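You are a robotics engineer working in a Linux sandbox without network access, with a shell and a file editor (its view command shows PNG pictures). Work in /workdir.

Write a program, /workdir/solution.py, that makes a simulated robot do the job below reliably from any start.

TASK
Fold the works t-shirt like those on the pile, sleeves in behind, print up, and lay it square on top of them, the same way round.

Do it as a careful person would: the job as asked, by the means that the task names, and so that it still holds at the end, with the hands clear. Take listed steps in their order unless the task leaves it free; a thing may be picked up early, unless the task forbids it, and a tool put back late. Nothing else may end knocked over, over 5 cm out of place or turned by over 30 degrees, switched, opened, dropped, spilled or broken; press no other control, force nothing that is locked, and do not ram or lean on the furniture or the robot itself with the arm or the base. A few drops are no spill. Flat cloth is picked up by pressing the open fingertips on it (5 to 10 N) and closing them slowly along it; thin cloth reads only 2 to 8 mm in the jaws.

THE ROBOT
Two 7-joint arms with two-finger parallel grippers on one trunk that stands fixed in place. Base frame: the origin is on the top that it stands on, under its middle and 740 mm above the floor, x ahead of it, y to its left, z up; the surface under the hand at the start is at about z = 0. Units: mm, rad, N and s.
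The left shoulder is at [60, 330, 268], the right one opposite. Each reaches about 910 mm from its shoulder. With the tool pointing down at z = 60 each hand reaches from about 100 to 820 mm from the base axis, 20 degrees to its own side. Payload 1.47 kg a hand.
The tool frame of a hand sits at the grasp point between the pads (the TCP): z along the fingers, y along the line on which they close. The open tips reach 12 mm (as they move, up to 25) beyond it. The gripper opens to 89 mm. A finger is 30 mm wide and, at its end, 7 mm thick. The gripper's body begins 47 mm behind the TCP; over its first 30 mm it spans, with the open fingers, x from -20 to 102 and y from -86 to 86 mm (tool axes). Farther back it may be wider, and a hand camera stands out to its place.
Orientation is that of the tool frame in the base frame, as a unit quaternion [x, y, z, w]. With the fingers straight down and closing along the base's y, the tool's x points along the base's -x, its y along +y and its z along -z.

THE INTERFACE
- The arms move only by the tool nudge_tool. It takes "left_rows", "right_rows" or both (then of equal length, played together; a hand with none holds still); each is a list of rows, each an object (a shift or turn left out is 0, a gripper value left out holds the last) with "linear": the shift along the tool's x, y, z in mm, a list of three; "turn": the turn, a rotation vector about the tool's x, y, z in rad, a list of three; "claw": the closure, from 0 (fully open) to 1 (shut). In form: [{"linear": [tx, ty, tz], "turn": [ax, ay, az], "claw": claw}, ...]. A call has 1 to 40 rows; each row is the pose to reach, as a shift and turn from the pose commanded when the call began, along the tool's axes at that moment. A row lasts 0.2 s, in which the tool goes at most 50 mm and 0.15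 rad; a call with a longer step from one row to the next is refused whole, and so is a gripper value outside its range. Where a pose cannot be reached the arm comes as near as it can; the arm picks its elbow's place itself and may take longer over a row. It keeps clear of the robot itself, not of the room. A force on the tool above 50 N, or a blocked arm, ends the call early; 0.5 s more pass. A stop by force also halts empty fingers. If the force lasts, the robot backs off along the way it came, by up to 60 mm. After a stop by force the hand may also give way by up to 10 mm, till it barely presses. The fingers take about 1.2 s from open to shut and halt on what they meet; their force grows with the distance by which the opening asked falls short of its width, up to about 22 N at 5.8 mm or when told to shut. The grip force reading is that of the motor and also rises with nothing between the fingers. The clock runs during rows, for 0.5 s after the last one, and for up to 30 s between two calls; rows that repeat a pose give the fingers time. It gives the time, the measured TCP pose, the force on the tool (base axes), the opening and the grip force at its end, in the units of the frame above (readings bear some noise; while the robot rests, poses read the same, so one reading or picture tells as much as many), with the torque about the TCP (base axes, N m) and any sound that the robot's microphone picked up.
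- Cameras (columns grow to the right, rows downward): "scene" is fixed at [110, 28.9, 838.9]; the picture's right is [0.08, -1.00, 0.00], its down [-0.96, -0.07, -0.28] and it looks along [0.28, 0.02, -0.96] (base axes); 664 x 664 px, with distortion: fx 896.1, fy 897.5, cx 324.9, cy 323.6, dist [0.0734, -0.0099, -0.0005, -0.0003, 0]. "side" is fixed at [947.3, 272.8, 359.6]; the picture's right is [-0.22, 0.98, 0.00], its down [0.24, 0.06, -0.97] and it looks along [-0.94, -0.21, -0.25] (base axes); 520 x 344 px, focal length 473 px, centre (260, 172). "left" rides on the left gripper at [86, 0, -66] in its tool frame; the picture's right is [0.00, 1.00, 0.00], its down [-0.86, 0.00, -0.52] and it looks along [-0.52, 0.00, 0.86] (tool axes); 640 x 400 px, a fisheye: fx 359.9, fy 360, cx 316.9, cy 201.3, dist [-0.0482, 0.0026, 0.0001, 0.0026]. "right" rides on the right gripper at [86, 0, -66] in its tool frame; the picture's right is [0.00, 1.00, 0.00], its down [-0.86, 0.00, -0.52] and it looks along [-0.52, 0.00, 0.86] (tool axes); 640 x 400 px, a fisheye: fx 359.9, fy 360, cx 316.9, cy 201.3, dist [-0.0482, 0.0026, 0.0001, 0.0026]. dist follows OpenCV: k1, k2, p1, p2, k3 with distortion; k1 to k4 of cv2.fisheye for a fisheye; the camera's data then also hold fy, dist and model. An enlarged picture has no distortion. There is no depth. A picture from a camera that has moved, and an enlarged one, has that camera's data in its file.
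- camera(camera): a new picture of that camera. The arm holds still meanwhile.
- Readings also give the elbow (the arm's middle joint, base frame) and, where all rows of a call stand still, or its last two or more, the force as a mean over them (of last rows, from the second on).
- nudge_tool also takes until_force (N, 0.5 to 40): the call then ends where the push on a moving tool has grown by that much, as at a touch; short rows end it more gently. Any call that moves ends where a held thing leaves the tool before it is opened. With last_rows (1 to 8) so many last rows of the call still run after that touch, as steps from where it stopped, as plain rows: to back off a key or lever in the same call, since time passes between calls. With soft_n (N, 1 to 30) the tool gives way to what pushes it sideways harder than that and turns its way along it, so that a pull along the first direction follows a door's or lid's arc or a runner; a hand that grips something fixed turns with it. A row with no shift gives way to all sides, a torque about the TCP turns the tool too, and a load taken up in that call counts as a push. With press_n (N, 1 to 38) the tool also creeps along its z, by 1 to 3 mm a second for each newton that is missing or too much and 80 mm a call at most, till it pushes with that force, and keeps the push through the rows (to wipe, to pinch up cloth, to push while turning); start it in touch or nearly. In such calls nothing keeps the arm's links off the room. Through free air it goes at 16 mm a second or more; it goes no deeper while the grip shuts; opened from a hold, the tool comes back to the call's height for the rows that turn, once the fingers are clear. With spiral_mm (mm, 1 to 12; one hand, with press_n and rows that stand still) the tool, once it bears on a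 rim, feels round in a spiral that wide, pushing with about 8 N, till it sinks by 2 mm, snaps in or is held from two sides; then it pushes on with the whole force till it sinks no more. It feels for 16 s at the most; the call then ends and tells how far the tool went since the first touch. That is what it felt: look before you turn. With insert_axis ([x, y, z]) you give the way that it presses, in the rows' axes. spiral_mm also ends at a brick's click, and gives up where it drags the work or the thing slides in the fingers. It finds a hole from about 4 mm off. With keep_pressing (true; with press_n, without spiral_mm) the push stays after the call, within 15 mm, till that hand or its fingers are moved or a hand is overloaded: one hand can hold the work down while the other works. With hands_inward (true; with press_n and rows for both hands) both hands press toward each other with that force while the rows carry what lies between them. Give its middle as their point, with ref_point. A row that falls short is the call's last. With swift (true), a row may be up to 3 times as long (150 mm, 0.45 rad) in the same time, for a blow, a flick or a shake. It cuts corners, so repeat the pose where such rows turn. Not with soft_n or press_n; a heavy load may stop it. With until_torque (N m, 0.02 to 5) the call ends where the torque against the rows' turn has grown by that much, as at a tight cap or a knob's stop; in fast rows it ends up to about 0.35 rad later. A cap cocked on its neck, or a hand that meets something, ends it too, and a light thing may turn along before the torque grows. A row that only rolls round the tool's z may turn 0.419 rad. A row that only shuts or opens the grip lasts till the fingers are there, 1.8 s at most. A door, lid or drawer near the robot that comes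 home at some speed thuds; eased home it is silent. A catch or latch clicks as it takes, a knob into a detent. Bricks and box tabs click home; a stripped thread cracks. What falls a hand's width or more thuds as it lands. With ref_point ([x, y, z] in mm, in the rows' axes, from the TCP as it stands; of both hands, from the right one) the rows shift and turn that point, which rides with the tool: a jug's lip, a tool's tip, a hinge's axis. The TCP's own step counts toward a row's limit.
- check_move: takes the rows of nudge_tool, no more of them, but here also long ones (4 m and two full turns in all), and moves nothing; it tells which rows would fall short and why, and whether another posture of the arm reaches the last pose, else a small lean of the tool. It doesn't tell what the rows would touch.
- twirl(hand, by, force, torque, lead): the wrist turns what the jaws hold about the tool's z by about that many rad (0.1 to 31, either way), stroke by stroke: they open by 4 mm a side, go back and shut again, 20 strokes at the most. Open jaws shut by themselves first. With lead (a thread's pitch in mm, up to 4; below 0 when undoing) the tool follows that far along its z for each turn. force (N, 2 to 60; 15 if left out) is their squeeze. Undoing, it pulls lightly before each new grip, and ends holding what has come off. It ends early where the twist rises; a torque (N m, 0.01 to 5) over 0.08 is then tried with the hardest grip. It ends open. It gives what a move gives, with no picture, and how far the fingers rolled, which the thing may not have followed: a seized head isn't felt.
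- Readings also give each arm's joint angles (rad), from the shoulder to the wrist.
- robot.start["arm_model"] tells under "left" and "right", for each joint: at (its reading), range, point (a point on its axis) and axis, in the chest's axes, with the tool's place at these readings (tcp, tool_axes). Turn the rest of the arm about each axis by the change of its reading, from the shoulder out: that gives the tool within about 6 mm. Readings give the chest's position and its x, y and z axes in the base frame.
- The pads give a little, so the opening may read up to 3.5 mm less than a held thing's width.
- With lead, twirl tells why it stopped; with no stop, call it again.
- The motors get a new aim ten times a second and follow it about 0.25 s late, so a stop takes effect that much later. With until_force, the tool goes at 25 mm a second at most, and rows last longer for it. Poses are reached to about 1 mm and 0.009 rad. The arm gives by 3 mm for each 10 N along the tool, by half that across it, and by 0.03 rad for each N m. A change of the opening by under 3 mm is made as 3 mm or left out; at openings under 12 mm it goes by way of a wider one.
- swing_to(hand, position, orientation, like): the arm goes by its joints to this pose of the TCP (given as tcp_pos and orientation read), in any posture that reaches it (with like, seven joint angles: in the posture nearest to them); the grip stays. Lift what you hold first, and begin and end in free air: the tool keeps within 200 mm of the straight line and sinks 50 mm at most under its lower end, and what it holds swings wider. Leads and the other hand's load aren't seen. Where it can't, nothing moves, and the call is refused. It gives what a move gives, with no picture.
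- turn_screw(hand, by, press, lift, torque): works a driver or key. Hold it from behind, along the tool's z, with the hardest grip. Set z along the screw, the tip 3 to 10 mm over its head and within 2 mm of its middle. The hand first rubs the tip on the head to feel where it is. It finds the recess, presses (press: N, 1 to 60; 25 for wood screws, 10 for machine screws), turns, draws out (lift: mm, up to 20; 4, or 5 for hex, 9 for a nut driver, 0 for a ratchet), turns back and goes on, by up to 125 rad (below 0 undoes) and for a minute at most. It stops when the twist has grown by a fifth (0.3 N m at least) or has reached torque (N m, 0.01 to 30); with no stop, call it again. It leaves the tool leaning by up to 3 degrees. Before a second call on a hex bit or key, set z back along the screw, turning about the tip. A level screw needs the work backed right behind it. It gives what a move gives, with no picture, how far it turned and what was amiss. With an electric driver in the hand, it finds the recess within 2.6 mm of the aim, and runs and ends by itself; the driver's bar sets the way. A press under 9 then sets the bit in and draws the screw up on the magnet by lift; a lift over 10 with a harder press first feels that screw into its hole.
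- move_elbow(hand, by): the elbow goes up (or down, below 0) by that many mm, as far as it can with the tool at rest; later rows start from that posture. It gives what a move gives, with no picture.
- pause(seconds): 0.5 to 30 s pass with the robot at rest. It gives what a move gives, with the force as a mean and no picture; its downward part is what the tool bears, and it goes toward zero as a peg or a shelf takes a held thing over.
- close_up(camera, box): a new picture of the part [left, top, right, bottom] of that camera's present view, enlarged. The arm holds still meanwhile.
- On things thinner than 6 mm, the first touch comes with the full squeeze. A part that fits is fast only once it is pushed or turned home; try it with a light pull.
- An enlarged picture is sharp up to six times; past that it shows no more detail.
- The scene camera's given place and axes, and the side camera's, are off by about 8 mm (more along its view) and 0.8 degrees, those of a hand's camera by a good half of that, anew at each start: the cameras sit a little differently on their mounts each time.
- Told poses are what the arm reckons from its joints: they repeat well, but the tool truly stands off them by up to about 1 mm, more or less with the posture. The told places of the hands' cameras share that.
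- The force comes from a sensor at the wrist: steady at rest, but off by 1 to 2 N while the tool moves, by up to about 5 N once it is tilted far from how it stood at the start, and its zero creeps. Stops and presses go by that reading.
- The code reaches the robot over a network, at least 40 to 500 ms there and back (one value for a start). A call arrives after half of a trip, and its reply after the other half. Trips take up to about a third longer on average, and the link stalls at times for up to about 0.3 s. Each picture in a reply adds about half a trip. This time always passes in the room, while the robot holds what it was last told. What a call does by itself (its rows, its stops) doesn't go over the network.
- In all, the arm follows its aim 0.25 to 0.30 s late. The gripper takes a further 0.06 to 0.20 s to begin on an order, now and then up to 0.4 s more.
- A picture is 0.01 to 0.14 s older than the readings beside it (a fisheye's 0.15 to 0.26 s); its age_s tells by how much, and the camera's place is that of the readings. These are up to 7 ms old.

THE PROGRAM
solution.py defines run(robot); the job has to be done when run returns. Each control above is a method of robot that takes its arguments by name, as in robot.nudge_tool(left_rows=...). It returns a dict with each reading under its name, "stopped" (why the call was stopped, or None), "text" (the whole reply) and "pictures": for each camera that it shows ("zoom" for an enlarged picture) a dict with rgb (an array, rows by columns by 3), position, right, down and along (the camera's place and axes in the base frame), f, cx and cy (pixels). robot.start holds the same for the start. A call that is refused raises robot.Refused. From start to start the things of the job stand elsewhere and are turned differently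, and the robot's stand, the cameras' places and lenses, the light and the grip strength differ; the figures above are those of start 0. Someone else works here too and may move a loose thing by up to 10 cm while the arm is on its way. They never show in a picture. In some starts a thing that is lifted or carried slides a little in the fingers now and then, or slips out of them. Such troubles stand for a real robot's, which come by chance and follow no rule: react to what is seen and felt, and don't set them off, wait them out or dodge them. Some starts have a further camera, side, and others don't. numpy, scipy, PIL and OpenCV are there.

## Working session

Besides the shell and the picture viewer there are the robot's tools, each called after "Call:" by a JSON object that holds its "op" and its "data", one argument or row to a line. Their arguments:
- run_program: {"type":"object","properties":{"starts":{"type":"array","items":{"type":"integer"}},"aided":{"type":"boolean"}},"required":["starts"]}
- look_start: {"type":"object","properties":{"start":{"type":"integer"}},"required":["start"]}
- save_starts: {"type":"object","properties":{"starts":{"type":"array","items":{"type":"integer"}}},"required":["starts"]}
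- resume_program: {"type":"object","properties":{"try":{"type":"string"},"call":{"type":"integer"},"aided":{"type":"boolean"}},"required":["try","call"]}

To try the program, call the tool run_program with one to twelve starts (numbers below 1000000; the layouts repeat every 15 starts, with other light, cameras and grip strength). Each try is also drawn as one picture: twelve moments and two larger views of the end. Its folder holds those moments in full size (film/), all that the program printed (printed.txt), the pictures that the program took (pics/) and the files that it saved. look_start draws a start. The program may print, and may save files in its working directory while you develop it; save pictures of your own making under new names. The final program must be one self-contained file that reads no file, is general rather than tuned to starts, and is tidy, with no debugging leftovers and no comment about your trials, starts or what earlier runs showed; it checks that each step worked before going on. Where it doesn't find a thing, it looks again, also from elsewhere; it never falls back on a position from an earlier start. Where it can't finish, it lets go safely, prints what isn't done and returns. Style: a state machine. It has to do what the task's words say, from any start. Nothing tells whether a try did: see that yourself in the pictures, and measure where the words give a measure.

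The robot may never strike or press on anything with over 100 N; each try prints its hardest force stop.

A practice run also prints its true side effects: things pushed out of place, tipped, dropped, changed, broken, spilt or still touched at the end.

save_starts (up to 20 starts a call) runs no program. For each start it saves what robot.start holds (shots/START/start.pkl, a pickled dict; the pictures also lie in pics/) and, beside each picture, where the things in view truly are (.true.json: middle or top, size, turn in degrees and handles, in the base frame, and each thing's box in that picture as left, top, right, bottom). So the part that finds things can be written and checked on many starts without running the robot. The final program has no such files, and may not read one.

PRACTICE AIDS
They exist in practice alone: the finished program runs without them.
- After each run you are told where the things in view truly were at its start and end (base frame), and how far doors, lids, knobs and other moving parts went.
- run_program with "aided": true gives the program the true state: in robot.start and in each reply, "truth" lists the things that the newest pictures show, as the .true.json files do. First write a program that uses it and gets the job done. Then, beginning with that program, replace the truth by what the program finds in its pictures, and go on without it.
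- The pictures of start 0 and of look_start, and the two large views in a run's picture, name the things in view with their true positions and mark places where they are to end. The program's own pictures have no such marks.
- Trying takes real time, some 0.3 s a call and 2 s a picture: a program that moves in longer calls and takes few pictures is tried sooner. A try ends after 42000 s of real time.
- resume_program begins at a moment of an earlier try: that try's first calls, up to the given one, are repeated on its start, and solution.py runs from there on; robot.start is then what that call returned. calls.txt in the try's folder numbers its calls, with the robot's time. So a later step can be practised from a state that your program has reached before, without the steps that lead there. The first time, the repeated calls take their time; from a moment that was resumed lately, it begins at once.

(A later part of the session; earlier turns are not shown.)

```bash
cd /workdir && sed -n 1,520p dev/main.py
```

```text
"""Fold the t-shirt like those on the pile and lay it square on top of them.

The shirt is held up taut by both shoulders, so that it hangs out flat, and is laid down with a reversal that leaves its
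lower half underneath. It is then pinched on the line of the left side fold and lifted, so that this side and its sleeve
drop behind, and is laid on the pile with a second reversal that leaves the right side underneath. The right arm does
not reach the pile's place, so the left hand slides the pile in for this and back afterwards.

Lengths are in mm, angles in degrees. A hand's pose is [x, y, z, yaw, lean towards x, lean towards y].
On the shirt, v runs from the top of the collar to the hem and u from its middle to the robot's left.
"""
import re
from contextlib import suppress
from itertools import combinations

import cv2
import numpy as np
from scipy.optimize import least_squares
from scipy.spatial.transform import Rotation

HANDS = ("left", "right")
SHOULDER = {"left": np.array([60.0, 330, 268]), "right": np.array([60.0, -330, 268])}
YAW_MIDDLE = {"left": 152.0, "right": -175.0}   # yaw, from the arm's bearing, with the last joint in mid range
FINGERS_DOWN = np.diag([-1.0, 1.0, -1.0])
WIDE_OPEN = 89.0
TIP = 24.0              # from the TCP to the tips of the shut fingers
CAMERA_AHEAD = {"left": 180, "right": -180}     # yaw with the camera on the far side of the fingers

SHIRT_LENGTH = 672.0
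PRINT_V = 141.0                     # the middle of the print's white line
CUFF_TO_MIDDLE = 316.0              # from the left cuff's upper corner to the collar, as the shirt lies
SHOULDER_GRIP = 162.0               # from the collar to each shoulder's grip, as the shirt lies
SHOULDER_V, TAUT_SPAN = 58.0, 410.0
FOLDED = np.array([362.0, 286.0])   # length and width of a folded shirt
PILE_TOP, FOLDED_TOP = 39.0, 56.0
TOLERANCE = 25.0

COLLAR_AT = np.array([225.0, -300.0])           # where the collar is laid in the first fold
PILE_AT, PILE_TURN = np.array([395.0, 130.0]), -9.0     # where both arms work well over the pile
MOST_SETBACKS = 4

RES, FAR, LEFT = 1.5, 690.0, 1050.0             # the top view: mm a cell, and its first cell
GRID = np.stack(np.meshgrid(np.arange(FAR, 40, -RES), np.arange(LEFT, -800, -RES), indexing="ij"), -1)
#DEV<
import time
LOG = open("log.txt", "w")
T0 = time.time()
TUNE = {}
DRY = 0
def say(*a):
    print(*a, file=LOG, flush=True)
def rd(v):
    return np.round(np.asarray(v, float)).astype(int).tolist()
#DEV>


class Setback(Exception):
    """A step did not work out."""


# ---------------------------------------------------------------- geometry

def norm(v):
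    return np.linalg.norm(v, axis=-1)


def unit(v):
    return np.asarray(v, float) / norm(v)


def bearing(v):
    return np.degrees(np.arctan2(v[1], v[0]))


def way(degrees):
    return np.array([np.cos(np.radians(degrees)), np.sin(np.radians(degrees))])


def nearest_turn(degrees, to, period=360):
    return to + (degrees - to + period / 2) % period - period / 2


def pose(xy, z, yaw, lean=(0, 0)):
    return np.array([xy[0], xy[1], z, yaw, lean[0], lean[1]], float)


def shifted(q, xy=(0, 0), z=0):
    return q + [xy[0], xy[1], z, 0, 0, 0]


def axes(q):
    tilt = Rotation.from_rotvec(np.radians([q[5], -q[4], 0]))
    return (tilt * Rotation.from_euler("z", q[3], degrees=True)).as_matrix() @ FINGERS_DOWN


def wrist(hand, q):
    """The middle of the wrist, from the shoulder."""
    z = axes(q)[:, 2]
    w = q[:3] - 247 * z - SHOULDER[hand]
    return w - 76 * unit(w - (w @ z) * z)


def elbow_x(hand, q):
    w = wrist(hand, q)
    d, level = norm(w), norm(w[:2])
    rise = np.arctan2(w[2], level) + np.arccos(np.clip((298 ** 2 + d * d - 351 ** 2) / (2 * 298 * d), -1, 1))
    return SHOULDER[hand][0] + 298 * np.cos(rise) * w[0] / level


def eased(hand, q):
    """The pose, leaned so that the arm reaches it and the elbow stays off the back of the bench."""
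    q = q.copy()
    out = unit(q[:2] - SHOULDER[hand][:2])
    while elbow_x(hand, q) < -60 and q[4:] @ out > -40:
        q[4:] -= out
    while norm(wrist(hand, q)) > 632 and q[4:] @ out < 110:
        q[4:] += out
    return q


def holding(hand, xy, z, yaw, lean=(0, 0)):
    """A pose with the fingertips at the given point."""
    q = pose(xy, z, yaw, lean)
    for _ in range(3):
        q[:3] = np.r_[xy, z] - TIP * axes(q)[:, 2]
        q = eased(hand, q)
    return q


def pinching(hand, xy, z, yaw):
    """A pose with both fingertips on the surface at height z, leaned only about the line on which they close."""
    ahead = way(yaw) * np.sign(way(yaw)[0])
    back = max(np.clip((260 - xy[0]) / 4, 0, 22), np.clip((230 - norm(xy - SHOULDER[hand][:2])) / 3.6, 0, 35))
    for lean in [-back] if back else range(0, 50, 5):
        q = pose(xy, z + 28, yaw, lean * ahead)
        if norm(wrist(hand, q)) < 630:
            break
    R = axes(q)
    q[2] = z - TIP * R[2, 2] + 15 * abs(R[2, 0])
    q[:2] -= 12 * R[:2, 2]
    return q


# ---------------------------------------------------------------- seeing

def camera_frame(picture):
    return np.array([picture["right"], picture["down"], picture["along"]], float).T


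def corrected(picture, error):
    """The picture with its camera put right by a mount error: a shift in mm and a turn in tenths of a degree."""
    R = camera_frame(picture)
    right, down, along = (R @ Rotation.from_rotvec(np.radians(error[3:] / 10)).as_matrix()).T
    return dict(picture, position=picture["position"] + R @ error[:3], right=right, down=down, along=along)


def project(picture, points):
    """Columns and rows of points in a hand camera's fisheye picture."""
    x, y, z = np.moveaxis((points - picture["position"]) @ camera_frame(picture), -1, 0)
    r = np.hypot(x, y) + 1e-9
    t = np.arctan2(r, z)
    scale = t * np.polyval([*picture["dist"][::-1], 1], t * t) / r
    column = np.where(t < 1.25, picture["cx"] + picture["f"] * x * scale, -1e4)
    return column.astype(np.float32), (picture["cy"] + picture["fy"] * y * scale).astype(np.float32)


def square(n):
    return np.ones((n, n), np.uint8)


class View:
    """A picture laid out on the level plane at height z, as if seen from above."""

    def __init__(self, picture, z):
        columns, rows = project(picture, np.dstack([GRID, np.full(GRID.shape[:2], z)]))
        rgb = cv2.remap(picture["rgb"], columns, rows, cv2.INTER_LINEAR).astype(np.float32)
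        red, green, blue = np.moveaxis(cv2.GaussianBlur(rgb, (0, 0), 0.8), -1, 0)
        self.light = (red + green + blue) / 3
        self.whiteness = np.minimum(red, blue)
        bluish = (blue - red > 0.1 * (blue + red + 20)) & (blue > green)
        self.cloth = cv2.morphologyEx(np.uint8(bluish), cv2.MORPH_OPEN, square(3))


def outlines(*views, least=30000):
    """The outlines of the cloth that any of the views shows."""
    cloth = np.max([view.cloth for view in views], axis=0)
    found = cv2.findContours(cloth, cv2.RETR_EXTERNAL, cv2.CHAIN_APPROX_NONE)[0]
    return [GRID[c[:, 0, 1], c[:, 0, 0]] for c in found if cv2.contourArea(c) * RES ** 2 > least]


def area(outline):
    return cv2.contourArea(outline.astype(np.float32))


def middle(outline):
    m = cv2.moments(outline.astype(np.float32))
    return np.array([m["m10"], m["m01"]]) / m["m00"]


def outline_near(xy, *views):
    return min(outlines(*views), key=lambda outline: norm(middle(outline) - xy), default=None)


def furthest(points, degrees):
    return points[np.argmax(points @ way(degrees))]


def shoulder_edges(outline):
    """The points of the shirt's near edge at which its shoulders are taken, or None if it has no such edge."""
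    from_cuff = norm(outline - furthest(outline, 120))
    if from_cuff.max() < CUFF_TO_MIDDLE + SHOULDER_GRIP + 50:
        return None
    left, collar, right = [furthest(outline[abs(from_cuff - CUFF_TO_MIDDLE - offset) < RES], 185)
                           for offset in (-SHOULDER_GRIP, 0, SHOULDER_GRIP)]
    straight = norm(collar - (left + right) / 2) < 45 and abs(bearing(left - right) - 90) < 35
    return {"left": left, "right": right} if straight else None


class Box:
    """A rectangle on the table. Its size is [along, across] its bearing."""

    def __init__(self, centre, turn, size):
        self.centre, self.turn, self.size = np.asarray(centre, float), turn, np.asarray(size, float)
        self.axes = np.array([way(turn), way(turn + 90)])

    @classmethod
    def around(cls, points, turn=None):
        if turn is None:
            turn = nearest_turn(cv2.minAreaRect(points.astype(np.float32))[2], 0, 90)
        frame = cls((0, 0), turn, (0, 0))
        low, high = frame.local(points).min(0), frame.local(points).max(0)
        return cls(frame.point(*(low + high) / 2), turn, high - low)

    def local(self, points):
        return (points - self.centre) @ self.axes.T

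    def point(self, along, across):
        return self.centre + np.array([along, across]) @ self.axes

    def outline(self):
        return np.array([self.point(*self.size * corner / 2) for corner in ((1, 1), (1, -1), (-1, -1), (-1, 1))])

    def __repr__(self): return f"Box({rd(self.centre)} {self.turn:.1f} {rd(self.size)})"  #DEV


def unlike_pile(outline):
    """By how much area an outline differs from a folded shirt's rectangle."""
    return abs(area(outline) - FOLDED.prod()) + Box.around(outline).size.prod() - area(outline)


def filled(outline):
    mask = np.zeros(GRID.shape[:2], np.uint8)
    return cv2.fillPoly(mask, [np.int32(([FAR, LEFT] - outline)[:, ::-1] / RES + 0.5)], 1)


def lettering(view, outline):
    """The box of the print's white line inside an outline, or None if it does not show whole."""
    inside = cv2.erode(filled(outline), square(7)) > 0
    contrast = view.whiteness / (cv2.medianBlur(np.uint8(view.whiteness), 75) + 5.0)
    dark, bright = np.percentile(contrast[inside], [50, 99.5])
    white = np.uint8(inside & (contrast > (dark + bright) / 2))
    words = cv2.morphologyEx(white, cv2.MORPH_CLOSE, np.ones((3, 11), np.uint8))
    n, labels, stats, _ = cv2.connectedComponentsWithStats(words)
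    if n < 2 or bright < 1.5 * dark:
        return None
    points = GRID[labels == 1 + np.argmax(stats[1:, cv2.CC_STAT_AREA])]
    box = Box.around(points, nearest_turn(bearing(np.linalg.eigh(np.cov(points.T))[1][:, 0]), 0, 180))
    return box if box.size[1] > 165 else None


def displaced(view, outline, xy):
    """Whether a close view of a spot shows bare table just inside an outline, or cloth just outside it."""
    if not view.cloth.any():
        return True
    shape, away = filled(outline), norm(GRID - xy)
    depth = RES * (cv2.distanceTransform(shape, cv2.DIST_L2, 3) - cv2.distanceTransform(1 - shape, cv2.DIST_L2, 3))
    with_print = cv2.morphologyEx(view.cloth, cv2.MORPH_CLOSE, square(31)) > 0
    table = ~with_print & (view.light > np.median(view.light[with_print]))
    bare = table & (away < 250) & (depth > 12) & (depth < 42)
    stray = (view.cloth > 0) & (away < 120) & (depth < -15) & (depth > -60)
    say("   displaced", round(bare.sum() * RES ** 2), round(stray.sum() * RES ** 2))  #DEV
    if DRY: return False  #DEV
    return (bare | stray).sum() * RES ** 2 > 900


def shared_points(a, b):
    """Spots on the cloth that two views both show, at their places in each."""
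    def texture(view):
        log = np.log(view.light + 20)
        return np.clip(128 + 500 * (log - cv2.GaussianBlur(log, (0, 0), 8)), 0, 255).astype(np.uint8)

    clear = cv2.erode(((a.light > 45) & (b.light > 45)).astype(np.uint8), square(21)) & cv2.dilate(a.cloth, square(9))
    first, second = texture(a), texture(b)
    p = cv2.goodFeaturesToTrack(first, 150, 0.03, 10, mask=clear, blockSize=7)
    if p is None:
        return np.zeros((2, 0, 2))
    q, found, _ = cv2.calcOpticalFlowPyrLK(first, second, p, None, winSize=(21, 21), maxLevel=3)
    back = cv2.calcOpticalFlowPyrLK(second, first, q, None, winSize=(21, 21), maxLevel=3)[0]
    good = (found[:, 0] > 0) & (norm(back - p)[:, 0] < 0.5)
    return [FAR, LEFT] - RES * np.array([p[good, 0, ::-1], q[good, 0, ::-1]])


def mount_errors(shots, z=10):
    """The errors of the hand cameras' mounts with which the rays to shared spots meet best."""
    views = [View(picture, z) for _, picture in shots]
    pairs = [(i, j, *shared_points(views[i], views[j])) for i, j in combinations(range(len(shots)), 2)]

    def rays(k, xy, errors):
        hand, told = shots[k]
        true = corrected(told, errors.reshape(2, 6)[HANDS.index(hand)])
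        d = (np.c_[xy, np.full(len(xy), z)] - told["position"]) @ camera_frame(told) @ camera_frame(true).T
        slope = d[:, :2] / d[:, 2:]
        return true["position"][:2] + slope * (z - true["position"][2]), slope

    def misfit(errors):
        parts = [np.tile(errors / 40, 100)]     # small errors are likelier; spread out, this escapes the robust loss
        for i, j, in_i, in_j in pairs:
            (p, s), (q, t) = rays(i, in_i, errors), rays(j, in_j, errors)
            gap, spread = p - q, s - t
            rise = -(gap * spread).sum(1) / ((spread ** 2).sum(1) + 0.001)
            parts.append((gap + rise[:, None] * spread).ravel() / 3)
        return np.concatenate(parts)

    return dict(zip(HANDS, least_squares(misfit, np.zeros(12), loss="cauchy").x.reshape(2, 6)))


# ---------------------------------------------------------------- moving

def between(start, end, speed):
    """For each hand, the poses of the rows of a straight move."""
    rows = 1
    for hand in end:
        d = end[hand] - start[hand]
        turns = [Rotation.from_matrix(axes(start[hand] + s * d)) for s in np.linspace(0, 1, 9)]
        turn = 8 * max((a.inv() * b).magnitude() for a, b in zip(turns, turns[1:]))
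        rows = max(rows, int(np.ceil(norm(d[:3]) / (0.2 * speed))), int(np.ceil(turn / 0.145)))
    return {hand: list(np.linspace(start[hand], end[hand], rows + 1)[1:]) for hand in end}


class Arms:
    """Moves the hands by poses in the base frame and keeps the newest readings."""

    def __init__(self, robot):
        self.robot = robot
        self.readings = dict(robot.start)
        self.yaw = {hand: YAW_MIDDLE[hand] + bearing(self.position(hand) - SHOULDER[hand]) for hand in HANDS}
        self.trail = None   # while the hands hold the shirt, the poses that they have gone through
        self.calls = 0  #DEV

    def call(self, control, **arguments):
        self.calls += 1  #DEV
        try:
            reply = getattr(self.robot, control)(**arguments)
        except self.robot.Refused as refusal:
            raise Setback(f"a move was refused ({refusal})") from None
        self.readings.update(reply)
        if control not in ("camera", "check_move"): self.log(control[:5], reply)  #DEV
        return reply

    def position(self, hand):
        return np.array(self.readings[hand + "_tcp_pos"], float)

    def rotation(self, hand):
        return Rotation.from_quat(self.readings[hand + "_orientation"]).as_matrix()

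    def force(self, hand):
        return np.array(self.readings[hand + "_wrist_force"], float)

    def width(self, hand):
        return self.readings[hand + "_grip_width"]

    def at(self, hand):
        p, R = self.position(hand), self.rotation(hand)
        level = norm(R[:2, 2])
        lean = R[:2, 2] / max(level, 1e-9) * np.degrees(np.arctan2(level, -R[2, 2]))
        upright = axes(pose(p, 0, 0, lean)).T @ R
        return pose(p, p[2], nearest_turn(-bearing(upright[:, 0]), self.yaw[hand]), lean)

    def row(self, hand, q, opening):
        R = self.rotation(hand)
        row = {"linear": (R.T @ (q[:3] - self.position(hand))).tolist(),
               "turn": Rotation.from_matrix(R.T @ axes(q)).as_rotvec().tolist()}
        return row if opening is None else dict(row, claw=1 - opening / WIDE_OPEN)

    def play(self, paths, opening=None, **options):
        """Runs through a pose a row. After a row that falls short it carries on from where the hands are."""
        shortfalls = 0
        while any(paths.values()):
            rows = {hand + "_rows": [self.row(hand, q, opening) for q in path[:40]] for hand, path in paths.items()}
            reply = self.call("nudge_tool", **rows, **options)
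            ends = [why for key, why in reply.items() if "out of reach" in key]
            stop = reply["stopped"]
            if stop and "left the tool" in stop and self.trail is None:     # open jaws came off a touch
                ends, stop = ends + [stop], None
            short = [int(row) for why in ends + [stop or ""] for row in re.findall(r"row (\d+)", why)[:1]]
            done = min(short + [len(path[:40]) for path in paths.values()])
            self.yaw.update({hand: path[done - 1][3] for hand, path in paths.items()})
            if self.trail is not None:
                self.trail += [{hand: path[k] for hand, path in paths.items()} for k in range(done)]
            shortfalls += bool(short)
            if stop or shortfalls > 8:
                raise Setback(f"a move ended early ({stop or 'out of reach'})")
            paths = {hand: path[done:] for hand, path in paths.items()}
            if short and any(paths.values()):
                link = between({hand: self.at(hand) for hand in paths},
                               {hand: path[:2][-1] for hand, path in paths.items()}, 200)
                paths = {hand: link[hand] + path[2:] for hand, path in paths.items()}

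    def go(self, *goals, speed=230, opening=None, **options):
        """Moves straight from goal to goal. Each gives a pose for the same hands."""
        start = {hand: self.at(hand) for hand in goals[0]}
        paths = {hand: [] for hand in start}
        for goal in goals:
            end = {hand: eased(hand, q) if q[2] > 100 else q for hand, q in goal.items()}
            for hand, part in between(start, end, speed).items():
                paths[hand] += part
            start = end
        self.play(paths, opening, **options)

    def swing(self, hand, q, elbow_out=0.0):
        """Goes to a pose by the joints, into the posture with the elbow up, or so many rad out to the right."""
        q = eased(hand, q)
        towards, sign = bearing(wrist(hand, q)), -1 if hand == "left" else 1
        like = [sign * (np.radians(towards) - elbow_out), elbow_out / 2, sign * elbow_out, 1.7, 0, 1.4,
                -sign * np.radians(q[3] - towards - YAW_MIDDLE[hand])]
        self.call("swing_to", hand=hand, position=q[:3].tolist(), like=[float(v) for v in like],
                  orientation=Rotation.from_matrix(axes(q)).as_quat().tolist())
        self.yaw[hand] = q[3]

    def reaches(self, hand, q):
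        path = between({hand: self.at(hand)}, {hand: q}, 230)[hand]
        rows = [self.row(hand, step, None) for step in path]
        return "fall short" not in self.call("check_move", **{hand + "_rows": rows})["text"]

    def raise_elbows(self, behind_x=-70):
        """Brings an elbow that has drifted towards the back of the bench up again."""
        for hand in HANDS:
            if self.readings[hand + "_elbow"][0] < behind_x:
                self.call("move_elbow", hand=hand, by=80)

    def picture(self, hand):
        picture = self.call("camera", camera=hand)["pictures"][hand]
        return dict(picture, position=np.array(picture["position"], float))

    def hover(self, grips, opening):
        """Brings the hands over their grips. A right elbow that reaches far goes out, to leave the left arm room."""
        for hand, q in grips.items():
            y = max(q[1], 0) if hand == "left" else min(q[1], -100)
            self.swing(hand, pose((max(q[0], 280), y), 210, q[3], q[4:]), float(hand == "right" and q[0] > 450))
        self.raise_elbows(-20)
        self.go({hand: shifted(q, z=90) for hand, q in grips.items()}, opening=opening)
        self.raise_elbows()

    def pinch(self, grips, opening, press):
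        self.go({hand: shifted(q, z=45) for hand, q in grips.items()})
        self.raise_elbows()
        self.go({hand: shifted(q, z=7) for hand, q in grips.items()}, speed=100)
        rows = [{"claw": 1 - opening / WIDE_OPEN}] * 3 + [{"claw": 1.0}]
        if DRY: self.trail = []; return self.call("nudge_tool", **{hand + "_rows": rows for hand in grips})  #DEV
        self.call("nudge_tool", **{hand + "_rows": rows for hand in grips}, press_n=press)
        self.trail = [{hand: shifted(q, z=5) for hand, q in grips.items()}]
        self.check_hold()

    def check_hold(self):
        for hand in HANDS:
            if DRY: return  #DEV
            if self.width(hand) < 1:
                raise Setback(f"the {hand} hand holds no cloth")

    def carry(self, *goals, speed):
        self.go(*goals, speed=speed)
        self.check_hold()

    def tighten(self, tension, most):
        """Moves the hands apart until the cloth between them pulls so hard, or begins to slide. Returns by how much."""
        gone, before = 0.0, 0.0
        while gone < most:
            if DRY: return 20  #DEV
            apart = unit(self.position("left") - self.position("right"))
            pull = (self.force("right") - self.force("left")) @ apart / 2
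            say("   tension", round(gone), round(pull, 1), round(norm(self.position("left") - self.position("right"))))  #DEV
            if pull > tension - 0.35 or tension / 2 < pull < before:
                break
            step = np.clip((tension - pull) / 0.15, 5, 14)
            self.carry({hand: shifted(self.at(hand), side * step / 2 * apart[:2])
                        for hand, side in zip(HANDS, (1, -1))}, speed=100)
            gone, before = gone + step, pull
        return gone

    def release(self):
        """Opens both hands and draws them off the cloth."""
        def drawn_back(q, by):
            back = by * unit([0, 0, 0.3] - axes(q)[:, 2])
            return shifted(q, back[:2], back[2])

        self.trail = None
        self.go(*[{hand: drawn_back(self.at(hand), by) for hand in HANDS} for by in (0, 8, 31, 70)], opening=45)

    def let_go(self):
        """Takes the shirt back the way it came, sets it down and lifts the hands clear."""
        if self.trail is not None:
            with suppress(Setback):
                self.go(*self.trail[::-1])
            with suppress(Setback):
                self.release()
        for hand in HANDS:
            with suppress(Setback):
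                q = self.at(hand)
                if q[2] < 200:
                    self.go({hand: shifted(q, (40, 0), 200 - q[2])}, opening=WIDE_OPEN)
#DEV<

    def log(self, tag, reply):
        L = self.readings
        short = [k[:5] + " " + v[:110] for k, v in reply.items() if "out of reach" in k]
        say(f"#{self.calls} {tag} {L['time_s']:.0f}/{time.time()-T0:.0f}", *[f"|{rd(self.at(h))} F{self.force(h).round(1).tolist()} w{self.width(h)} e{rd(L[h + '_elbow'])}".replace(", ", ",") for h in HANDS], short or "", (reply.get("stopped") or "")[:120], reply.get("sound") or "")

    def snap(self, *cams):
        for c in cams:
            if c in self.robot.start["pictures"]:
                self.call("camera", camera=c)
```

```bash
cd /workdir && sed -n 520,870p dev/main.py
```

```text
                self.call("camera", camera=c)
        self.truth()

    def truth(self):
        for t in self.readings.get("truth", []):
            if "own_corners" in t:
                say("   truth", *[str(rd(t[k])).replace(", ", ",") for k in ("own_corners", "neck", "top_z", "corners")])
            elif "yaw" in t:
                say("   tpile", rd(t["centre"]), t["yaw"])
#DEV>


# ---------------------------------------------------------------- the job

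def from_behind(y, x=380):
    """A viewing pose with the camera on the robot's side of the fingers."""
    return pose((x, y), 450, 0, (-22, 0))


def from_ahead(hand, xy, turn=0, lean=14):
    """A viewing pose with the camera on the far side of the fingers."""
    return pose(xy, 430, turn + CAMERA_AHEAD[hand], lean * way(turn))


class Job:
    """Each state is a method that does one step, checks it and returns the next state."""

    def __init__(self, robot):
        self.arms = Arms(robot)
        self.errors = {hand: np.zeros(6) for hand in HANDS}
        self.shirt = None       # the shirt's outline
        self.half = None        # the box of the folded shirt's top face, as it lies after the first fold
        self.side_v = None      # where each hand takes the line of the side fold
        self.pile = None
        self.home = None        # the pile's own place, while it is away from there
        self.setbacks = 0
        self.undone = ["the shirt is not folded and on the pile"]

    def view(self, hand, z):
        return View(corrected(self.arms.picture(hand), self.errors[hand]), z)

    def find(self, name, hand, box, z, measure):
        """Looks down on a box, and from other places if need be, until measure finds something in the view."""
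        for offset in ((45, 0), (70, 90), (70, -90), (-20, 0)):
            self.arms.swing(hand, from_ahead(hand, box.point(*offset), box.turn, 22))
            found = measure(self.view(hand, z))
            if found is not None:
                return found
        raise Setback(f"{name} is not in sight")

    def find_pile(self, beyond_y=-np.inf):
        def measure(view):
            view.cloth[GRID[..., 1] < beyond_y] = 0
            boxes = [Box.around(outline) for outline in outlines(view)]
            boxes = [box for box in boxes if all(abs(box.size - FOLDED) < 35)]
            return min(boxes, key=lambda box: norm(box.centre - self.pile.centre), default=None)

        self.pile = self.find("the pile", "left", self.pile, PILE_TOP - 5, measure)
        self.arms.truth()  #DEV
        say("pile", self.pile)  #DEV

    def find_stack(self):
        """The box round the pile with the shirt on it, and the box of the print on top (None if that is hidden)."""
        def measure(view):
            outline = outline_near(self.pile.centre, view)
            return None if outline is None else (Box.around(outline), lettering(view, outline))

        stack, letters = self.find("the pile", "left", self.pile, FOLDED_TOP, measure)
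        self.arms.snap("side")  #DEV
        say("packet", stack, "print", letters, letters and rd(self.pile.local(letters.centre)))  #DEV
        return stack, letters

    def check_place(self, name, hands, outline, z):
        if any(displaced(self.view(hand, z), outline, self.arms.position(hand)[:2]) for hand in hands):
            raise Setback(f"{name} has been moved")

    def push_pile(self, goal):
        """Slides the pile sideways into a box, with both open fingertips against its lowest shirt."""
        arms, pile = self.arms, self.pile
        shift, turn = goal.centre - pile.centre, goal.turn - pile.turn
        along, across = Box((0, 0), pile.turn + turn / 2, (0, 0)).local(shift)
        side = np.sign(across)
        touch = np.clip(-along / abs(across), -0.4, 0.4) * pile.size[1] / 2    # so that the push aims at the middle
        lean = 8 if side > 0 else 0     # keeps the fingers off the shirt on top

        def beside(share, gap=0, z=0):
            box = Box(pile.centre + share * shift, pile.turn + share * turn, pile.size)
            xy = box.point(touch, -side * (pile.size[1] / 2 + 15 + 0.2 * lean + gap))
            return {"left": pose(xy, 14.5 + 0.24 * lean + z, box.turn + 180 - 90 * side, lean * side * box.axes[1])}

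        arms.swing("left", beside(0, 40, 150)["left"])
        self.check_place("the pile", ["left"], pile.outline(), PILE_TOP / 2)
        self.home = self.home or pile
        arms.go(beside(0, 40, 60), beside(0, 25), opening=WIDE_OPEN)
        arms.go(beside(0), beside(0.5), beside(1), speed=110)
        self.pile = goal
        arms.go(beside(1, 30, 10), beside(1, 40, 150))

    # The states, in their order.

    def survey(self):
        """Finds the shirt and the pile, and how the hand cameras sit on their mounts."""
        arms, shots = self.arms, []

        def shoot(hand, q):
            arms.swing(hand, q)
            shots.append((hand, arms.picture(hand)))
            return shots[-1][1]

        shoot("left", from_behind(480))
        for hand, y in (("right", -50), ("left", 700), ("right", -350), ("left", 250)):
            shoot(hand, from_behind(y))
            found = sorted(outlines(*[View(picture, 15) for _, picture in shots]), key=area)
            if len(found) > 1:
                break
        else:
            raise Setback("the shirt and the pile are not both in sight")
        self.pile = Box.around(found.pop(np.argmin([unlike_pile(outline) for outline in found])))
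        shirt = found[-1]
        shoot("right", from_ahead("right", (380, -220)))
        y = furthest(shirt, 50)[1]
        of_shirt = [shoot("left", from_behind(y)), shoot("left", from_ahead("left", (380, y)))]
        shoot("left", from_ahead("left", self.pile.centre, self.pile.turn, 22))
        self.errors = mount_errors(shots)
        self.shirt = outline_near(middle(shirt), *[View(corrected(p, self.errors["left"]), 6) for p in of_shirt])
        if self.shirt is None:
            raise Setback("the shirt is no longer in sight")
        say("pile", self.pile, "errors", {h: rd(e) for h, e in self.errors.items()})  #DEV
        return self.take_shoulders

    def take_shoulders(self):
        arms, opening = self.arms, TUNE["open1"]
        edge = shoulder_edges(self.shirt)
        if edge is None:
            raise Setback("the shirt's shoulders do not show")
        turn = bearing(edge["left"] - edge["right"]) - 90
        say("grips", rd(turn), rd(edge["left"]), rd(edge["right"]))  #DEV

        def grip(hand, depth):
            if DRY: return pinching(hand, edge[hand] + depth * way(turn), DRY, turn + CAMERA_AHEAD[hand])  #DEV
            return pinching(hand, edge[hand] + depth * way(turn), 0, turn + CAMERA_AHEAD[hand])

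        arms.hover({hand: grip(hand, 16) for hand in HANDS}, opening)
        self.check_place("the shirt", HANDS, self.shirt, 6)
        grips = {}
        for hand in HANDS:      # as near to the edge as the arm's own base allows
            depth = next((d for d in range(TUNE["deep"][hand], 40, 4) if arms.reaches(hand, grip(hand, d - 2))), None)
            if depth is None:
                raise Setback(f"the {hand} hand does not reach its shoulder of the shirt")
            grips[hand] = grip(hand, depth)
            say("   depth", depth)  #DEV
        arms.pinch(grips, opening, 7)
        return self.fold_across

    def fold_across(self):
        """Hangs the shirt out, lays its lower half down away from the robot and its upper half back over that."""
        arms, span = self.arms, TAUT_SPAN - 40
        hang = SHIRT_LENGTH - SHOULDER_V
        start = {hand: arms.at(hand) for hand in HANDS}
        aside = (start["left"][1] + start["right"][1]) / 2 - COLLAR_AT[1]

        def spread(v, z, lean=-30, share=0.0):
            x, y = COLLAR_AT + (v, share * aside)
            z += DRY  #DEV
            upright = min(z / 280, 1)
            return {hand: holding(hand, (x + lower * (1 - upright), y + side * span / 2), z - lower * upright,
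                                  CAMERA_AHEAD[hand], (lean, 0))
                    for hand, side, lower in zip(HANDS, (1, -1), (0, TUNE["delta"]))}

        arms.carry({hand: shifted(q, (30, 0), 70) for hand, q in start.items()}, spread(75, 300, share=0.8),
                   spread(65, 540, share=0.5), spread(45, hang + 35, share=0.25), spread(25, hang + 35), speed=230)
        span += arms.tighten(TUNE["T"], 80)
        arms.truth()  #DEV
        fold, h = FOLDED[0], TUNE["h1"]
        arms.carry(spread(45, hang - 20), spread(fold + 48, h), spread(fold - 17, h - 10), spread(fold - 122, h - 105),
                   spread(SHOULDER_V + 75, 135, -22), spread(SHOULDER_V + 16, 65, -22), speed=190)
        # The last of the way is straight down, or the collar, which hangs ahead of the hands, would be tucked under.
        arms.carry(spread(SHOULDER_V + 16, 14, -22), spread(SHOULDER_V - TUNE["pull"], 12, -22), speed=100)
        arms.release()
        arms.go({"left": pose((380, 150), 260, 180), "right": pose((400, COLLAR_AT[1] - 150), 260, -180)}, opening=WIDE_OPEN)
        return self.measure_half

    def measure_half(self):
        """Checks the first fold and finds, from the print and the folded edge, where the side folds belong."""
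        def measure(view):
            outline = outline_near(expected.centre, view)
            letters = None if outline is None else lettering(view, outline)
            return None if letters is None else (outline, letters)

        expected = Box(COLLAR_AT + (FOLDED[0] / 2, 0), 0, FOLDED)
#DEV<
        if DRY:
            self.arms.swing("right", from_ahead("right", expected.point(45, 0), 0, 22))
            self.half, self.side_v, self.shirt = expected, {"left": 62, "right": 326}, Box(expected.centre, 0, (362, 500)).outline()
            return self.fetch_pile
#DEV>
        self.shirt, letters = self.find("the print", "right", expected, 10, measure)
        self.arms.truth()  #DEV
        v, u = (letters.local(self.shirt) + (PRINT_V, 0)).T
        on_fold = (abs(u) < FOLDED[1] / 2) & (v > PRINT_V + 100)
        if on_fold.sum() < 100:
            raise Setback("the first fold came out far too short")
        skew, length = np.polyfit(u[on_fold], v[on_fold], 1)
        say("half", letters, "skew", round(np.degrees(skew), 1), "length", round(length), "collar", round(v[abs(u) < 100].min()), "sides", rd([u.min(), u.max()]))  #DEV
        if abs(length - FOLDED[0]) > 2 * TOLERANCE or abs(skew) > 0.25:
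            raise Setback("the first fold came out askew or at the wrong length")
        frame = Box(letters.centre, letters.turn - np.degrees(skew) / 2, letters.size)
        self.half = Box(frame.point(length / 2 - PRINT_V, 0), frame.turn, (length, FOLDED[1]))
        v, u = (self.half.local(self.shirt) + (length / 2, 0)).T
        fold = v[abs(u - FOLDED[1] / 2) < 15].max()
        hem = 2 * fold + 25 - SHIRT_LENGTH      # the bend of the fold takes up some of the length
        self.side_v = {"left": max(hem + TUNE["hem"], SHOULDER_V + 4), "right": fold - 26}
        return self.fetch_pile

    def fetch_pile(self):
        """Slides the pile in beside the shirt."""
        shirt_y = self.shirt[:, 1].max()
        self.find_pile(shirt_y + 15)
        pile = self.pile
        turn = pile.turn + np.clip(PILE_TURN - pile.turn, -18, 18)
        y = max(PILE_AT[1], shirt_y + 165 + 130 * abs(way(turn)[1]))
        if pile.centre[1] > y + 30:
            sideways = (pile.turn + turn) / 2 - 90
            slant = np.clip(nearest_turn(bearing([PILE_AT[0], y] - pile.centre) - sideways, 0), -20, 20)
            heading = way(sideways + slant)
            goal = Box(pile.centre + heading * (y - pile.centre[1]) / heading[1], turn, pile.size)
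            say("goal", goal, round(slant))  #DEV
            if DRY: self.pile = goal; return self.take_side  #DEV
            self.push_pile(goal)
            self.find_pile(shirt_y + 15)
            if norm(self.pile.centre - goal.centre) > 50:
                raise Setback("the pile did not slide along")
        return self.take_side

    def take_side(self):
        """Pinches all layers on the line of the left side fold, at the hem and at the first fold."""
        arms, half, opening = self.arms, self.half, TUNE["open2"]
        grips = {hand: pinching(hand, half.point(self.side_v[hand] - half.size[0] / 2, TUNE["u"]), 3, half.turn + CAMERA_AHEAD[hand])
                 for hand in HANDS}
        grips = {hand: shifted(q, z=DRY) for hand, q in grips.items()}  #DEV
        say("side grips", rd(list(self.side_v.values())))  #DEV
        arms.hover(grips, opening)
        self.check_place("the shirt", HANDS, self.shirt, 8)
        arms.pinch(grips, opening, TUNE["press"])
        return self.lay_on_pile

    def lay_on_pile(self):
        """Lifts the shirt, lays its right side on the pile going right and its middle back over that."""
        arms, half = self.arms, self.half
        target = Box(self.pile.point(-8, 0), self.pile.turn, half.size)
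        v = {"left": self.side_v["left"] - 3, "right": self.side_v["right"] + 3}
        edge, h, ridge = FOLDED[1] / 2, TUNE["h"], TUNE["open2"] / 2 - 3

        def pair(box, u, z, *leans):
            return {hand: holding(hand, box.point(v[hand] - half.size[0] / 2, u), z, box.turn + CAMERA_AHEAD[hand], lean * box.axes[1])
                    for hand, lean in zip(HANDS, leans)}

        def over_pile(u, height, right_lean=0):
            if DRY: height += 21  #DEV
            return pair(target, u, PILE_TOP + height, -25, right_lean)

        arms.carry(pair(half, edge, 70 + DRY, 0, 0), pair(half, edge + 10, 230, -20, 0), pair(half, edge + 60, 420, -20, 0),
                   pair(half, edge + 150, 550, -20, 0), over_pile(90, 505), speed=200)
        arms.snap("left", "side")  #DEV
        arms.carry(over_pile(75, 455), over_pile(5, 345), over_pile(50 - edge, h + 8), over_pile(-60 - edge, h + 3), speed=170)
        arms.snap("left", "scene")  #DEV
        b = TUNE["bulge"]
        arms.carry(over_pile(-edge, h - 3), over_pile(92 + 0.6 * b - edge, h - 80 + 0.8 * b), over_pile(184 + 0.6 * b - edge, h - 172 + 0.8 * b, -8),
                   over_pile(edge - ridge, 24, -15), speed=160)
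        arms.release()
        arms.go({"left": shifted(arms.at("left"), (40, 40), 70), "right": shifted(arms.at("right"), (0, -60), 90)}, opening=WIDE_OPEN)
        arms.swing("right", pose((420, -480), 300, -180))
        if DRY: return None  #DEV
        return self.inspect

    def inspect(self):
        """Checks that the print is on top and that the shirt keeps within the pile's edges."""
        stack, letters = self.find_stack()
        self.undone = []
        if letters is None:
            self.undone.append("the print does not lie flat on top")
        elif abs(self.pile.local(letters.centre)[1]) > TOLERANCE or abs(letters.turn - self.pile.turn) > 10:
            self.undone.append("the shirt does not lie square on the pile")
        if np.any(abs(self.pile.local(stack.outline())) > FOLDED / 2 + TOLERANCE):
            self.undone.append("the shirt sticks out over the pile")
        return self.return_pile

    def return_pile(self):
        """Slides the pile back to its place, and looks whether it has arrived."""
        if self.home and abs(self.home.local(self.pile.centre)[1]) > 15:
            self.push_pile(self.home)
            return self.relocate_pile
        return self.finish

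    def relocate_pile(self):
        stack = self.find_stack()[0]
        self.pile = Box(stack.centre, stack.turn, self.pile.size)
        if self.home and abs(self.home.local(self.pile.centre)[1]) > 15 and self.setbacks < MOST_SETBACKS:
            self.setbacks += 1
            return self.return_pile
        return self.finish

    def finish(self):
        if self.home and norm(self.home.centre - self.pile.centre) > 2 * TOLERANCE:
            self.undone.append("the pile is not back in its place")
        print("Not done: " + "; ".join(self.undone) if self.undone else "Done: the shirt lies folded on the pile.")

    def recover(self, state, setback):
        """Lets go safely. Returns the state from which to try again, or the one that tidies up."""
        print(f"In {state.__name__}: {setback}.")
        say("SETBACK", setback)  #DEV
        self.arms.snap("side", "scene")  #DEV
        self.arms.let_go()
        self.setbacks += 1
        tidying = state in (self.inspect, self.return_pile, self.relocate_pile)
        if self.setbacks >= MOST_SETBACKS or state == self.measure_half:
            return self.finish if tidying or not self.home else self.relocate_pile
        if tidying:
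            return self.relocate_pile
        return self.measure_half if self.half else self.survey


def run(robot):
    job = Job(robot)
#DEV<
    TUNE.update(deep=dict(left=12, right=6), delta=12, h1=304, pull=15, hem=8, open2=66, press=9, u=139, h=268, T=2.4, open1=50, bulge=0)
    t = [t for t in robot.start.get("truth", []) if "own_corners" in t]
    if t:
        variant = VARIANTS.get(LAYOUTS.index((int(t[0]["centre"][0]), int(t[0]["centre"][1]))), {})
        TUNE.update(variant); globals().update({k: v for k, v in variant.items() if k.isupper()})
        say(variant)
#DEV>
    state = job.survey
    while state:
        say("==", state.__name__)  #DEV
        try:
            state = state()
        except Setback as setback:
            state = job.recover(state, setback)
#DEV<
LAYOUTS = [(329,128),(327,36),(319,43),(308,-146),(333,86),(345,77),(343,70),(320,-158),(348,75),(325,-90),(342,-59),(326,44),(309,-99),(317,69),(332,46)]
WIDE = dict(SHOULDER_GRIP=177, SHOULDER_V=64, TAUT_SPAN=435)
VARIANTS = {0: {}, 1: dict(T=1.8), 2: dict(bulge=25), 3: dict(T=1.8, open1=62), 4: dict(bulge=25, open1=62), 5: dict(T=1.8, bulge=25),
  7: dict(open1=62), 8: dict(T=1.8, bulge=25, open1=62), 10: dict(bulge=25), 12: dict(T=1.8), 13: dict(open1=62), 14: dict(T=1.8, bulge=25, open1=62)}
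#DEV>
```

```bash
cd /workdir && cat dev/vw.py; cat dev/pk.py; cat dev/hf.py; cat /tmp/a.py; cat dev/build.py; cat dev/dry.sh
```

```text
import sys, json, glob, os
from lib import *
from PIL import Image
def load(path):
    p=json.load(open(path[:-4]+'.json'))
    for k in ('position','right','down','along'): p[k]=np.array(p[k],float)
    p['rgb']=np.array(Image.open(path).convert('RGB'))
    return p
def grid(im,xr,yr,res,step=100):
    im=im.copy()
    for x in range(int(np.ceil(xr[0]/step))*step,int(xr[1])+1,step):
        r=int((xr[1]-x)/res); 
        cv2.putText(im,str(x),(2,r+4),0,0.4,(255,0,0),1)
        for y in range(int(np.ceil(yr[0]/step))*step,int(yr[1])+1,step):
            c=int((yr[1]-y)/res); cv2.drawMarker(im,(c,r),(255,0,0),cv2.MARKER_CROSS,5,1)
    for y in range(int(np.ceil(yr[0]/step))*step,int(yr[1])+1,step):
        c=int((yr[1]-y)/res); cv2.putText(im,str(y),(c-14,12),0,0.4,(255,0,0),1)
    return im
def omap(path,z=3,xr=(-50,750),yr=(-700,950),res=1.5):
    return grid(ortho(load(path),z,xr,yr,res),xr,yr,res)
def save(im,name='/workdir/pics/v.png'): Image.fromarray(im).save(name)
def tile(ims,cols):
    h=max(i.shape[0] for i in ims); w=max(i.shape[1] for i in ims)
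    rows=(len(ims)+cols-1)//cols
    M=np.zeros((h*rows,w*cols,3),np.uint8)
    for k,i in enumerate(ims): M[(k//cols)*h:(k//cols)*h+i.shape[0],(k%cols)*w:(k%cols)*w+i.shape[1]]=i
    return M
def pics(run,start,cam='*'):
    return sorted(f for f in glob.glob(f'/workdir/runs/{run:03d}_start{start}/pics/*_{cam}.png'))
def label(im,t):
    im=np.ascontiguousarray(im); cv2.putText(im,str(t),(30,im.shape[0]-8),0,0.6,(255,255,0),2); return im
def fit(im,h):
    return cv2.resize(im,(int(im.shape[1]*h/im.shape[0]),h),interpolation=cv2.INTER_AREA)
def both(fl,fr,z=3,xr=(50,720),yr=(-620,480),res=2.0):
    a,c=ortho(load(fl),z,xr,yr,res),ortho(load(fr),z,xr,yr,res)
    ys=np.arange(yr[1],yr[0],-res)[None,:]
    mid=(load(fl)['position'][1]+load(fr)['position'][1])/2
    da,dc=a.max(2)<45,c.max(2)<45
    use=np.where(da&~dc,False,np.where(dc&~da,True,ys>mid))
    return grid(np.where(use[...,None],a,c),xr,yr,res)
def start_truth(s):
    for f in glob.glob(f'/workdir/shots/{s%15}/pics/*.true.json'):
        for t in json.load(open(f))['things']:
            if 'own_corners' in t: return t
def mark(im,p,xr,yr,res,c=(255,255,0),r=3):
    cv2.circle(im,(int(round((yr[1]-p[1])/res)),int(round((xr[1]-p[0])/res))),r,c,1)
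import ast,re
def errs(run,s):
    for l in open(f'/workdir/runs/{run:03d}_start{s}/log.txt'):
        if 'errors' in l: return {k:np.array(v,float) for k,v in ast.literal_eval(l.split('errors')[1].strip()).items()}
def cload(f):
    import cal
    m=re.search(r'(\d+)_start(\d+)',f); p=load(f)
    return cal.corrected(p,errs(int(m[1]),int(m[2]))['left' if 'left' in os.path.basename(f) else 'right'])
def cmap(f,z,xr,yr,res): return grid(ortho(cload(f),z,xr,yr,res),xr,yr,res)
def cboth(fl,fr,z,xr,yr,res):
    pl,pr=cload(fl),cload(fr); a,c=ortho(pl,z,xr,yr,res),ortho(pr,z,xr,yr,res)
    ys=np.arange(yr[1],yr[0],-res)[None,:]; mid=(pl['position'][1]+pr['position'][1])/2
    da,dc=a.max(2)<45,c.max(2)<45
    return grid(np.where(np.where(da&~dc,False,np.where(dc&~da,True,ys>mid))[...,None],a,c),xr,yr,res)
def high(run,s,cam): return [f for f in pics(run,s,cam)[1:] if json.load(open(f[:-4]+'.json'))['position'][2]>480]
"""./py pk.py RUN [index]: packets in the pile's frame (white box = pile 352x277)"""
from vw import *
import os; os.chdir('/tmp')
run=int(sys.argv[1]); idx=int(sys.argv[2]) if len(sys.argv)>2 else -2
S=sorted(int(f.split('start')[1]) for f in glob.glob(f'/workdir/runs/{run:03d}_start*'))
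ims=[]
for s in S:
    L=open(f'/workdir/runs/{run:03d}_start{s}/log.txt').read().split('\n')
    P=[l for l in L if l.startswith('packet')]
    if len(P)<-idx: continue
    i=L.index(P[idx]); T=[l for l in L[:i] if 'tpile' in l and ', 29]' in l]
    if T: x,y,_,t=map(float,re.findall(r'-?[\d.]+',T[-1])); t-=90
    else: x,y,t=map(float,re.findall(r'-?[\d.]+',[l for l in L[:i] if l.startswith('pile')][-1])[:3]); x-=4
    p=cload(high(run,s,'left')[idx]); a=np.array([np.cos(np.radians(t)),np.sin(np.radians(t))]); b=np.array([-a[1],a[0]])
    V,U=np.meshgrid(np.arange(225,-225,-1.),np.arange(200,-200,-1.),indexing='ij')
    X=np.dstack([x+V*a[0]+U*b[0],y+V*a[1]+U*b[1],np.full(V.shape,56.)])
    import main as M
    im=cv2.remap(p['rgb'],*M.project(p,X),cv2.INTER_LINEAR)
    for k in (0,25):
        for r in (225-186-k,225+186+k): im[r,200-143:200+143:4 if k else 2]=(255,255,0) if not k else (255,0,0)
        for c in (200-143-k,200+143+k): im[225-186:225+186:4 if k else 2,c]=(255,255,0) if not k else (255,0,0)
    ims.append(label(im,s)); tr=[l for l in L[:i] if 'truth' in l]
    print(s,P[idx][7:],'top',tr[-1].split()[3] if tr else '')
save(tile(ims,4))
from vw import *
run=int(sys.argv[1]); S=[int(a) for a in sys.argv[2:]] or sorted(int(f.split('start')[1]) for f in glob.glob(f'/workdir/runs/{run:03d}_start*'))
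ims=[label(cmap(high(run,s,'right')[-1],10,(170,650),(-600,0),1.5),s) for s in S if 'half Box' in open(f'/workdir/runs/{run:03d}_start{s}/log.txt').read()]
save(tile(ims,4))
from vw import *
import os; os.chdir('/tmp')
import main as M
out={32:'FLIP',38:'FLIP',55:'FLIP',68:'FLIP',72:'FLIP',30:'pleat',37:'pleat',47:'pleat',50:'pleat',59:'bulge',63:'pleat',73:'pleat',57:'ridge'}
rows=[];ims=[]
for r in (20,22,23):
  for d in sorted(glob.glob(f'/workdir/runs/{r:03d}_start*')):
    s=int(d.split('start')[1])
    if s in (31,48,62,65): continue
    hr=high(r,s,'right'); f=hr[-2] if s in (55,59) else hr[-1]
    p=cload(f); v=M.View(p,8); o=M.outline_near(np.array((400,-300)),v); let=M.lettering(v,o)
    V,U=(let.local(o)+(141,0)).T
    e=[round(V[abs(U-u)<w].min()) for u,w in ((140,5),(75,20),(0,5),(-75,20),(-110,5),(-140,5))]
    g=re.search(r'side grips \[(\d+)',open(d+'/log.txt').read())[1]
    A,B=np.meshgrid(np.arange(130,-15,-.8),np.arange(60,-240,-.8),indexing='ij')
    X=np.dstack([let.centre[0]+(A-141)*let.axes[0,0]+B*let.axes[1,0],let.centre[1]+(A-141)*let.axes[0,1]+B*let.axes[1,1],np.full(A.shape,8.)])
    im=cv2.remap(p['rgb'],*M.project(p,X),cv2.INTER_CUBIC).astype(float); im=np.clip((im/np.median(im[...,2])-0.25)*210,0,255).astype(np.uint8)
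    rows.append((e[3],s,e,g,out.get(s,''),label(im,f"{s} {out.get(s,'')} g{g}")))
rows.sort(key=lambda r:r[0])
for r in rows: print(*r[1:5])
save(tile([r[5] for r in rows],4))
import re,sys
s=open('/workdir/dev/main.py').read()
if len(sys.argv)>1:
    s=re.sub(r'#DEV<\n.*?#DEV>\n','',s,flags=re.S)
    s=''.join(l for l in s.splitlines(True) if '#DEV' not in l)
    s=re.sub(r'\n{4,}','\n\n\n',s).rstrip()+'\n'
open('/workdir/solution.py','w').write(s)
#!/bin/bash
cd /workdir/dev; sed -i "s/^DRY = 0/DRY = ${D:-1}/" main.py; python3 build.py; OMP_NUM_THREADS=1 python3 fake3.py "$@" | grep -v survey; sed -i 's/^DRY = .*/DRY = 0/' main.py; python3 build.py
```

```bash
cd /workdir && cp /tmp/a.py dev/collar.py && dev/py pk.py 23 -2 && cp pics/v.png pics/v1.png && dev/py hf.py 23 && cp pics/v.png pics/v2.png; cat dev/py
```

```text
60 Box([397, 136] -5.0 [346, 290]) print Box([346, 142] -4.7 [37, 180]) [-48, 0] top 89
61 Box([378, 164] -7.0 [372, 296]) print Box([340, 174] -3.1 [38, 180]) [-45, 2] top 76
63 Box([397, 129] -7.6 [371, 283]) print Box([345, 136] -6.2 [36, 179]) [-53, -3] top 88
64 Box([382, 168] -4.3 [369, 301]) print Box([332, 163] -6.6 [38, 184]) [-58, -2] top 90
67 Box([407, 126] 2.7 [359, 281]) print Box([360, 122] 2.5 [38, 179]) [-45, -3] top 81
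68 Box([386, 154] -4.6 [360, 296]) print Box([335, 157] -4.6 [38, 183]) [-50, 0] top 95
70 Box([385, 164] -5.0 [373, 303]) print Box([343, 169] -2.7 [36, 188]) [-51, 5] top 94
72 Box([386, 132] -2.6 [367, 290]) print Box([337, 144] -5.5 [35, 183]) [-55, 6] top 82
73 Box([379, 142] -4.6 [367, 293]) print Box([338, 144] -4.0 [37, 177]) [-49, -6] top 92
74 Box([411, 137] 8.0 [367, 287]) print Box([358, 122] 5.5 [39, 183]) [-52, -3] top 89
#!/bin/bash
cd /workdir/dev; PYTHONPATH=/workdir/dev:$PYTHONPATH python3 "$@"
```

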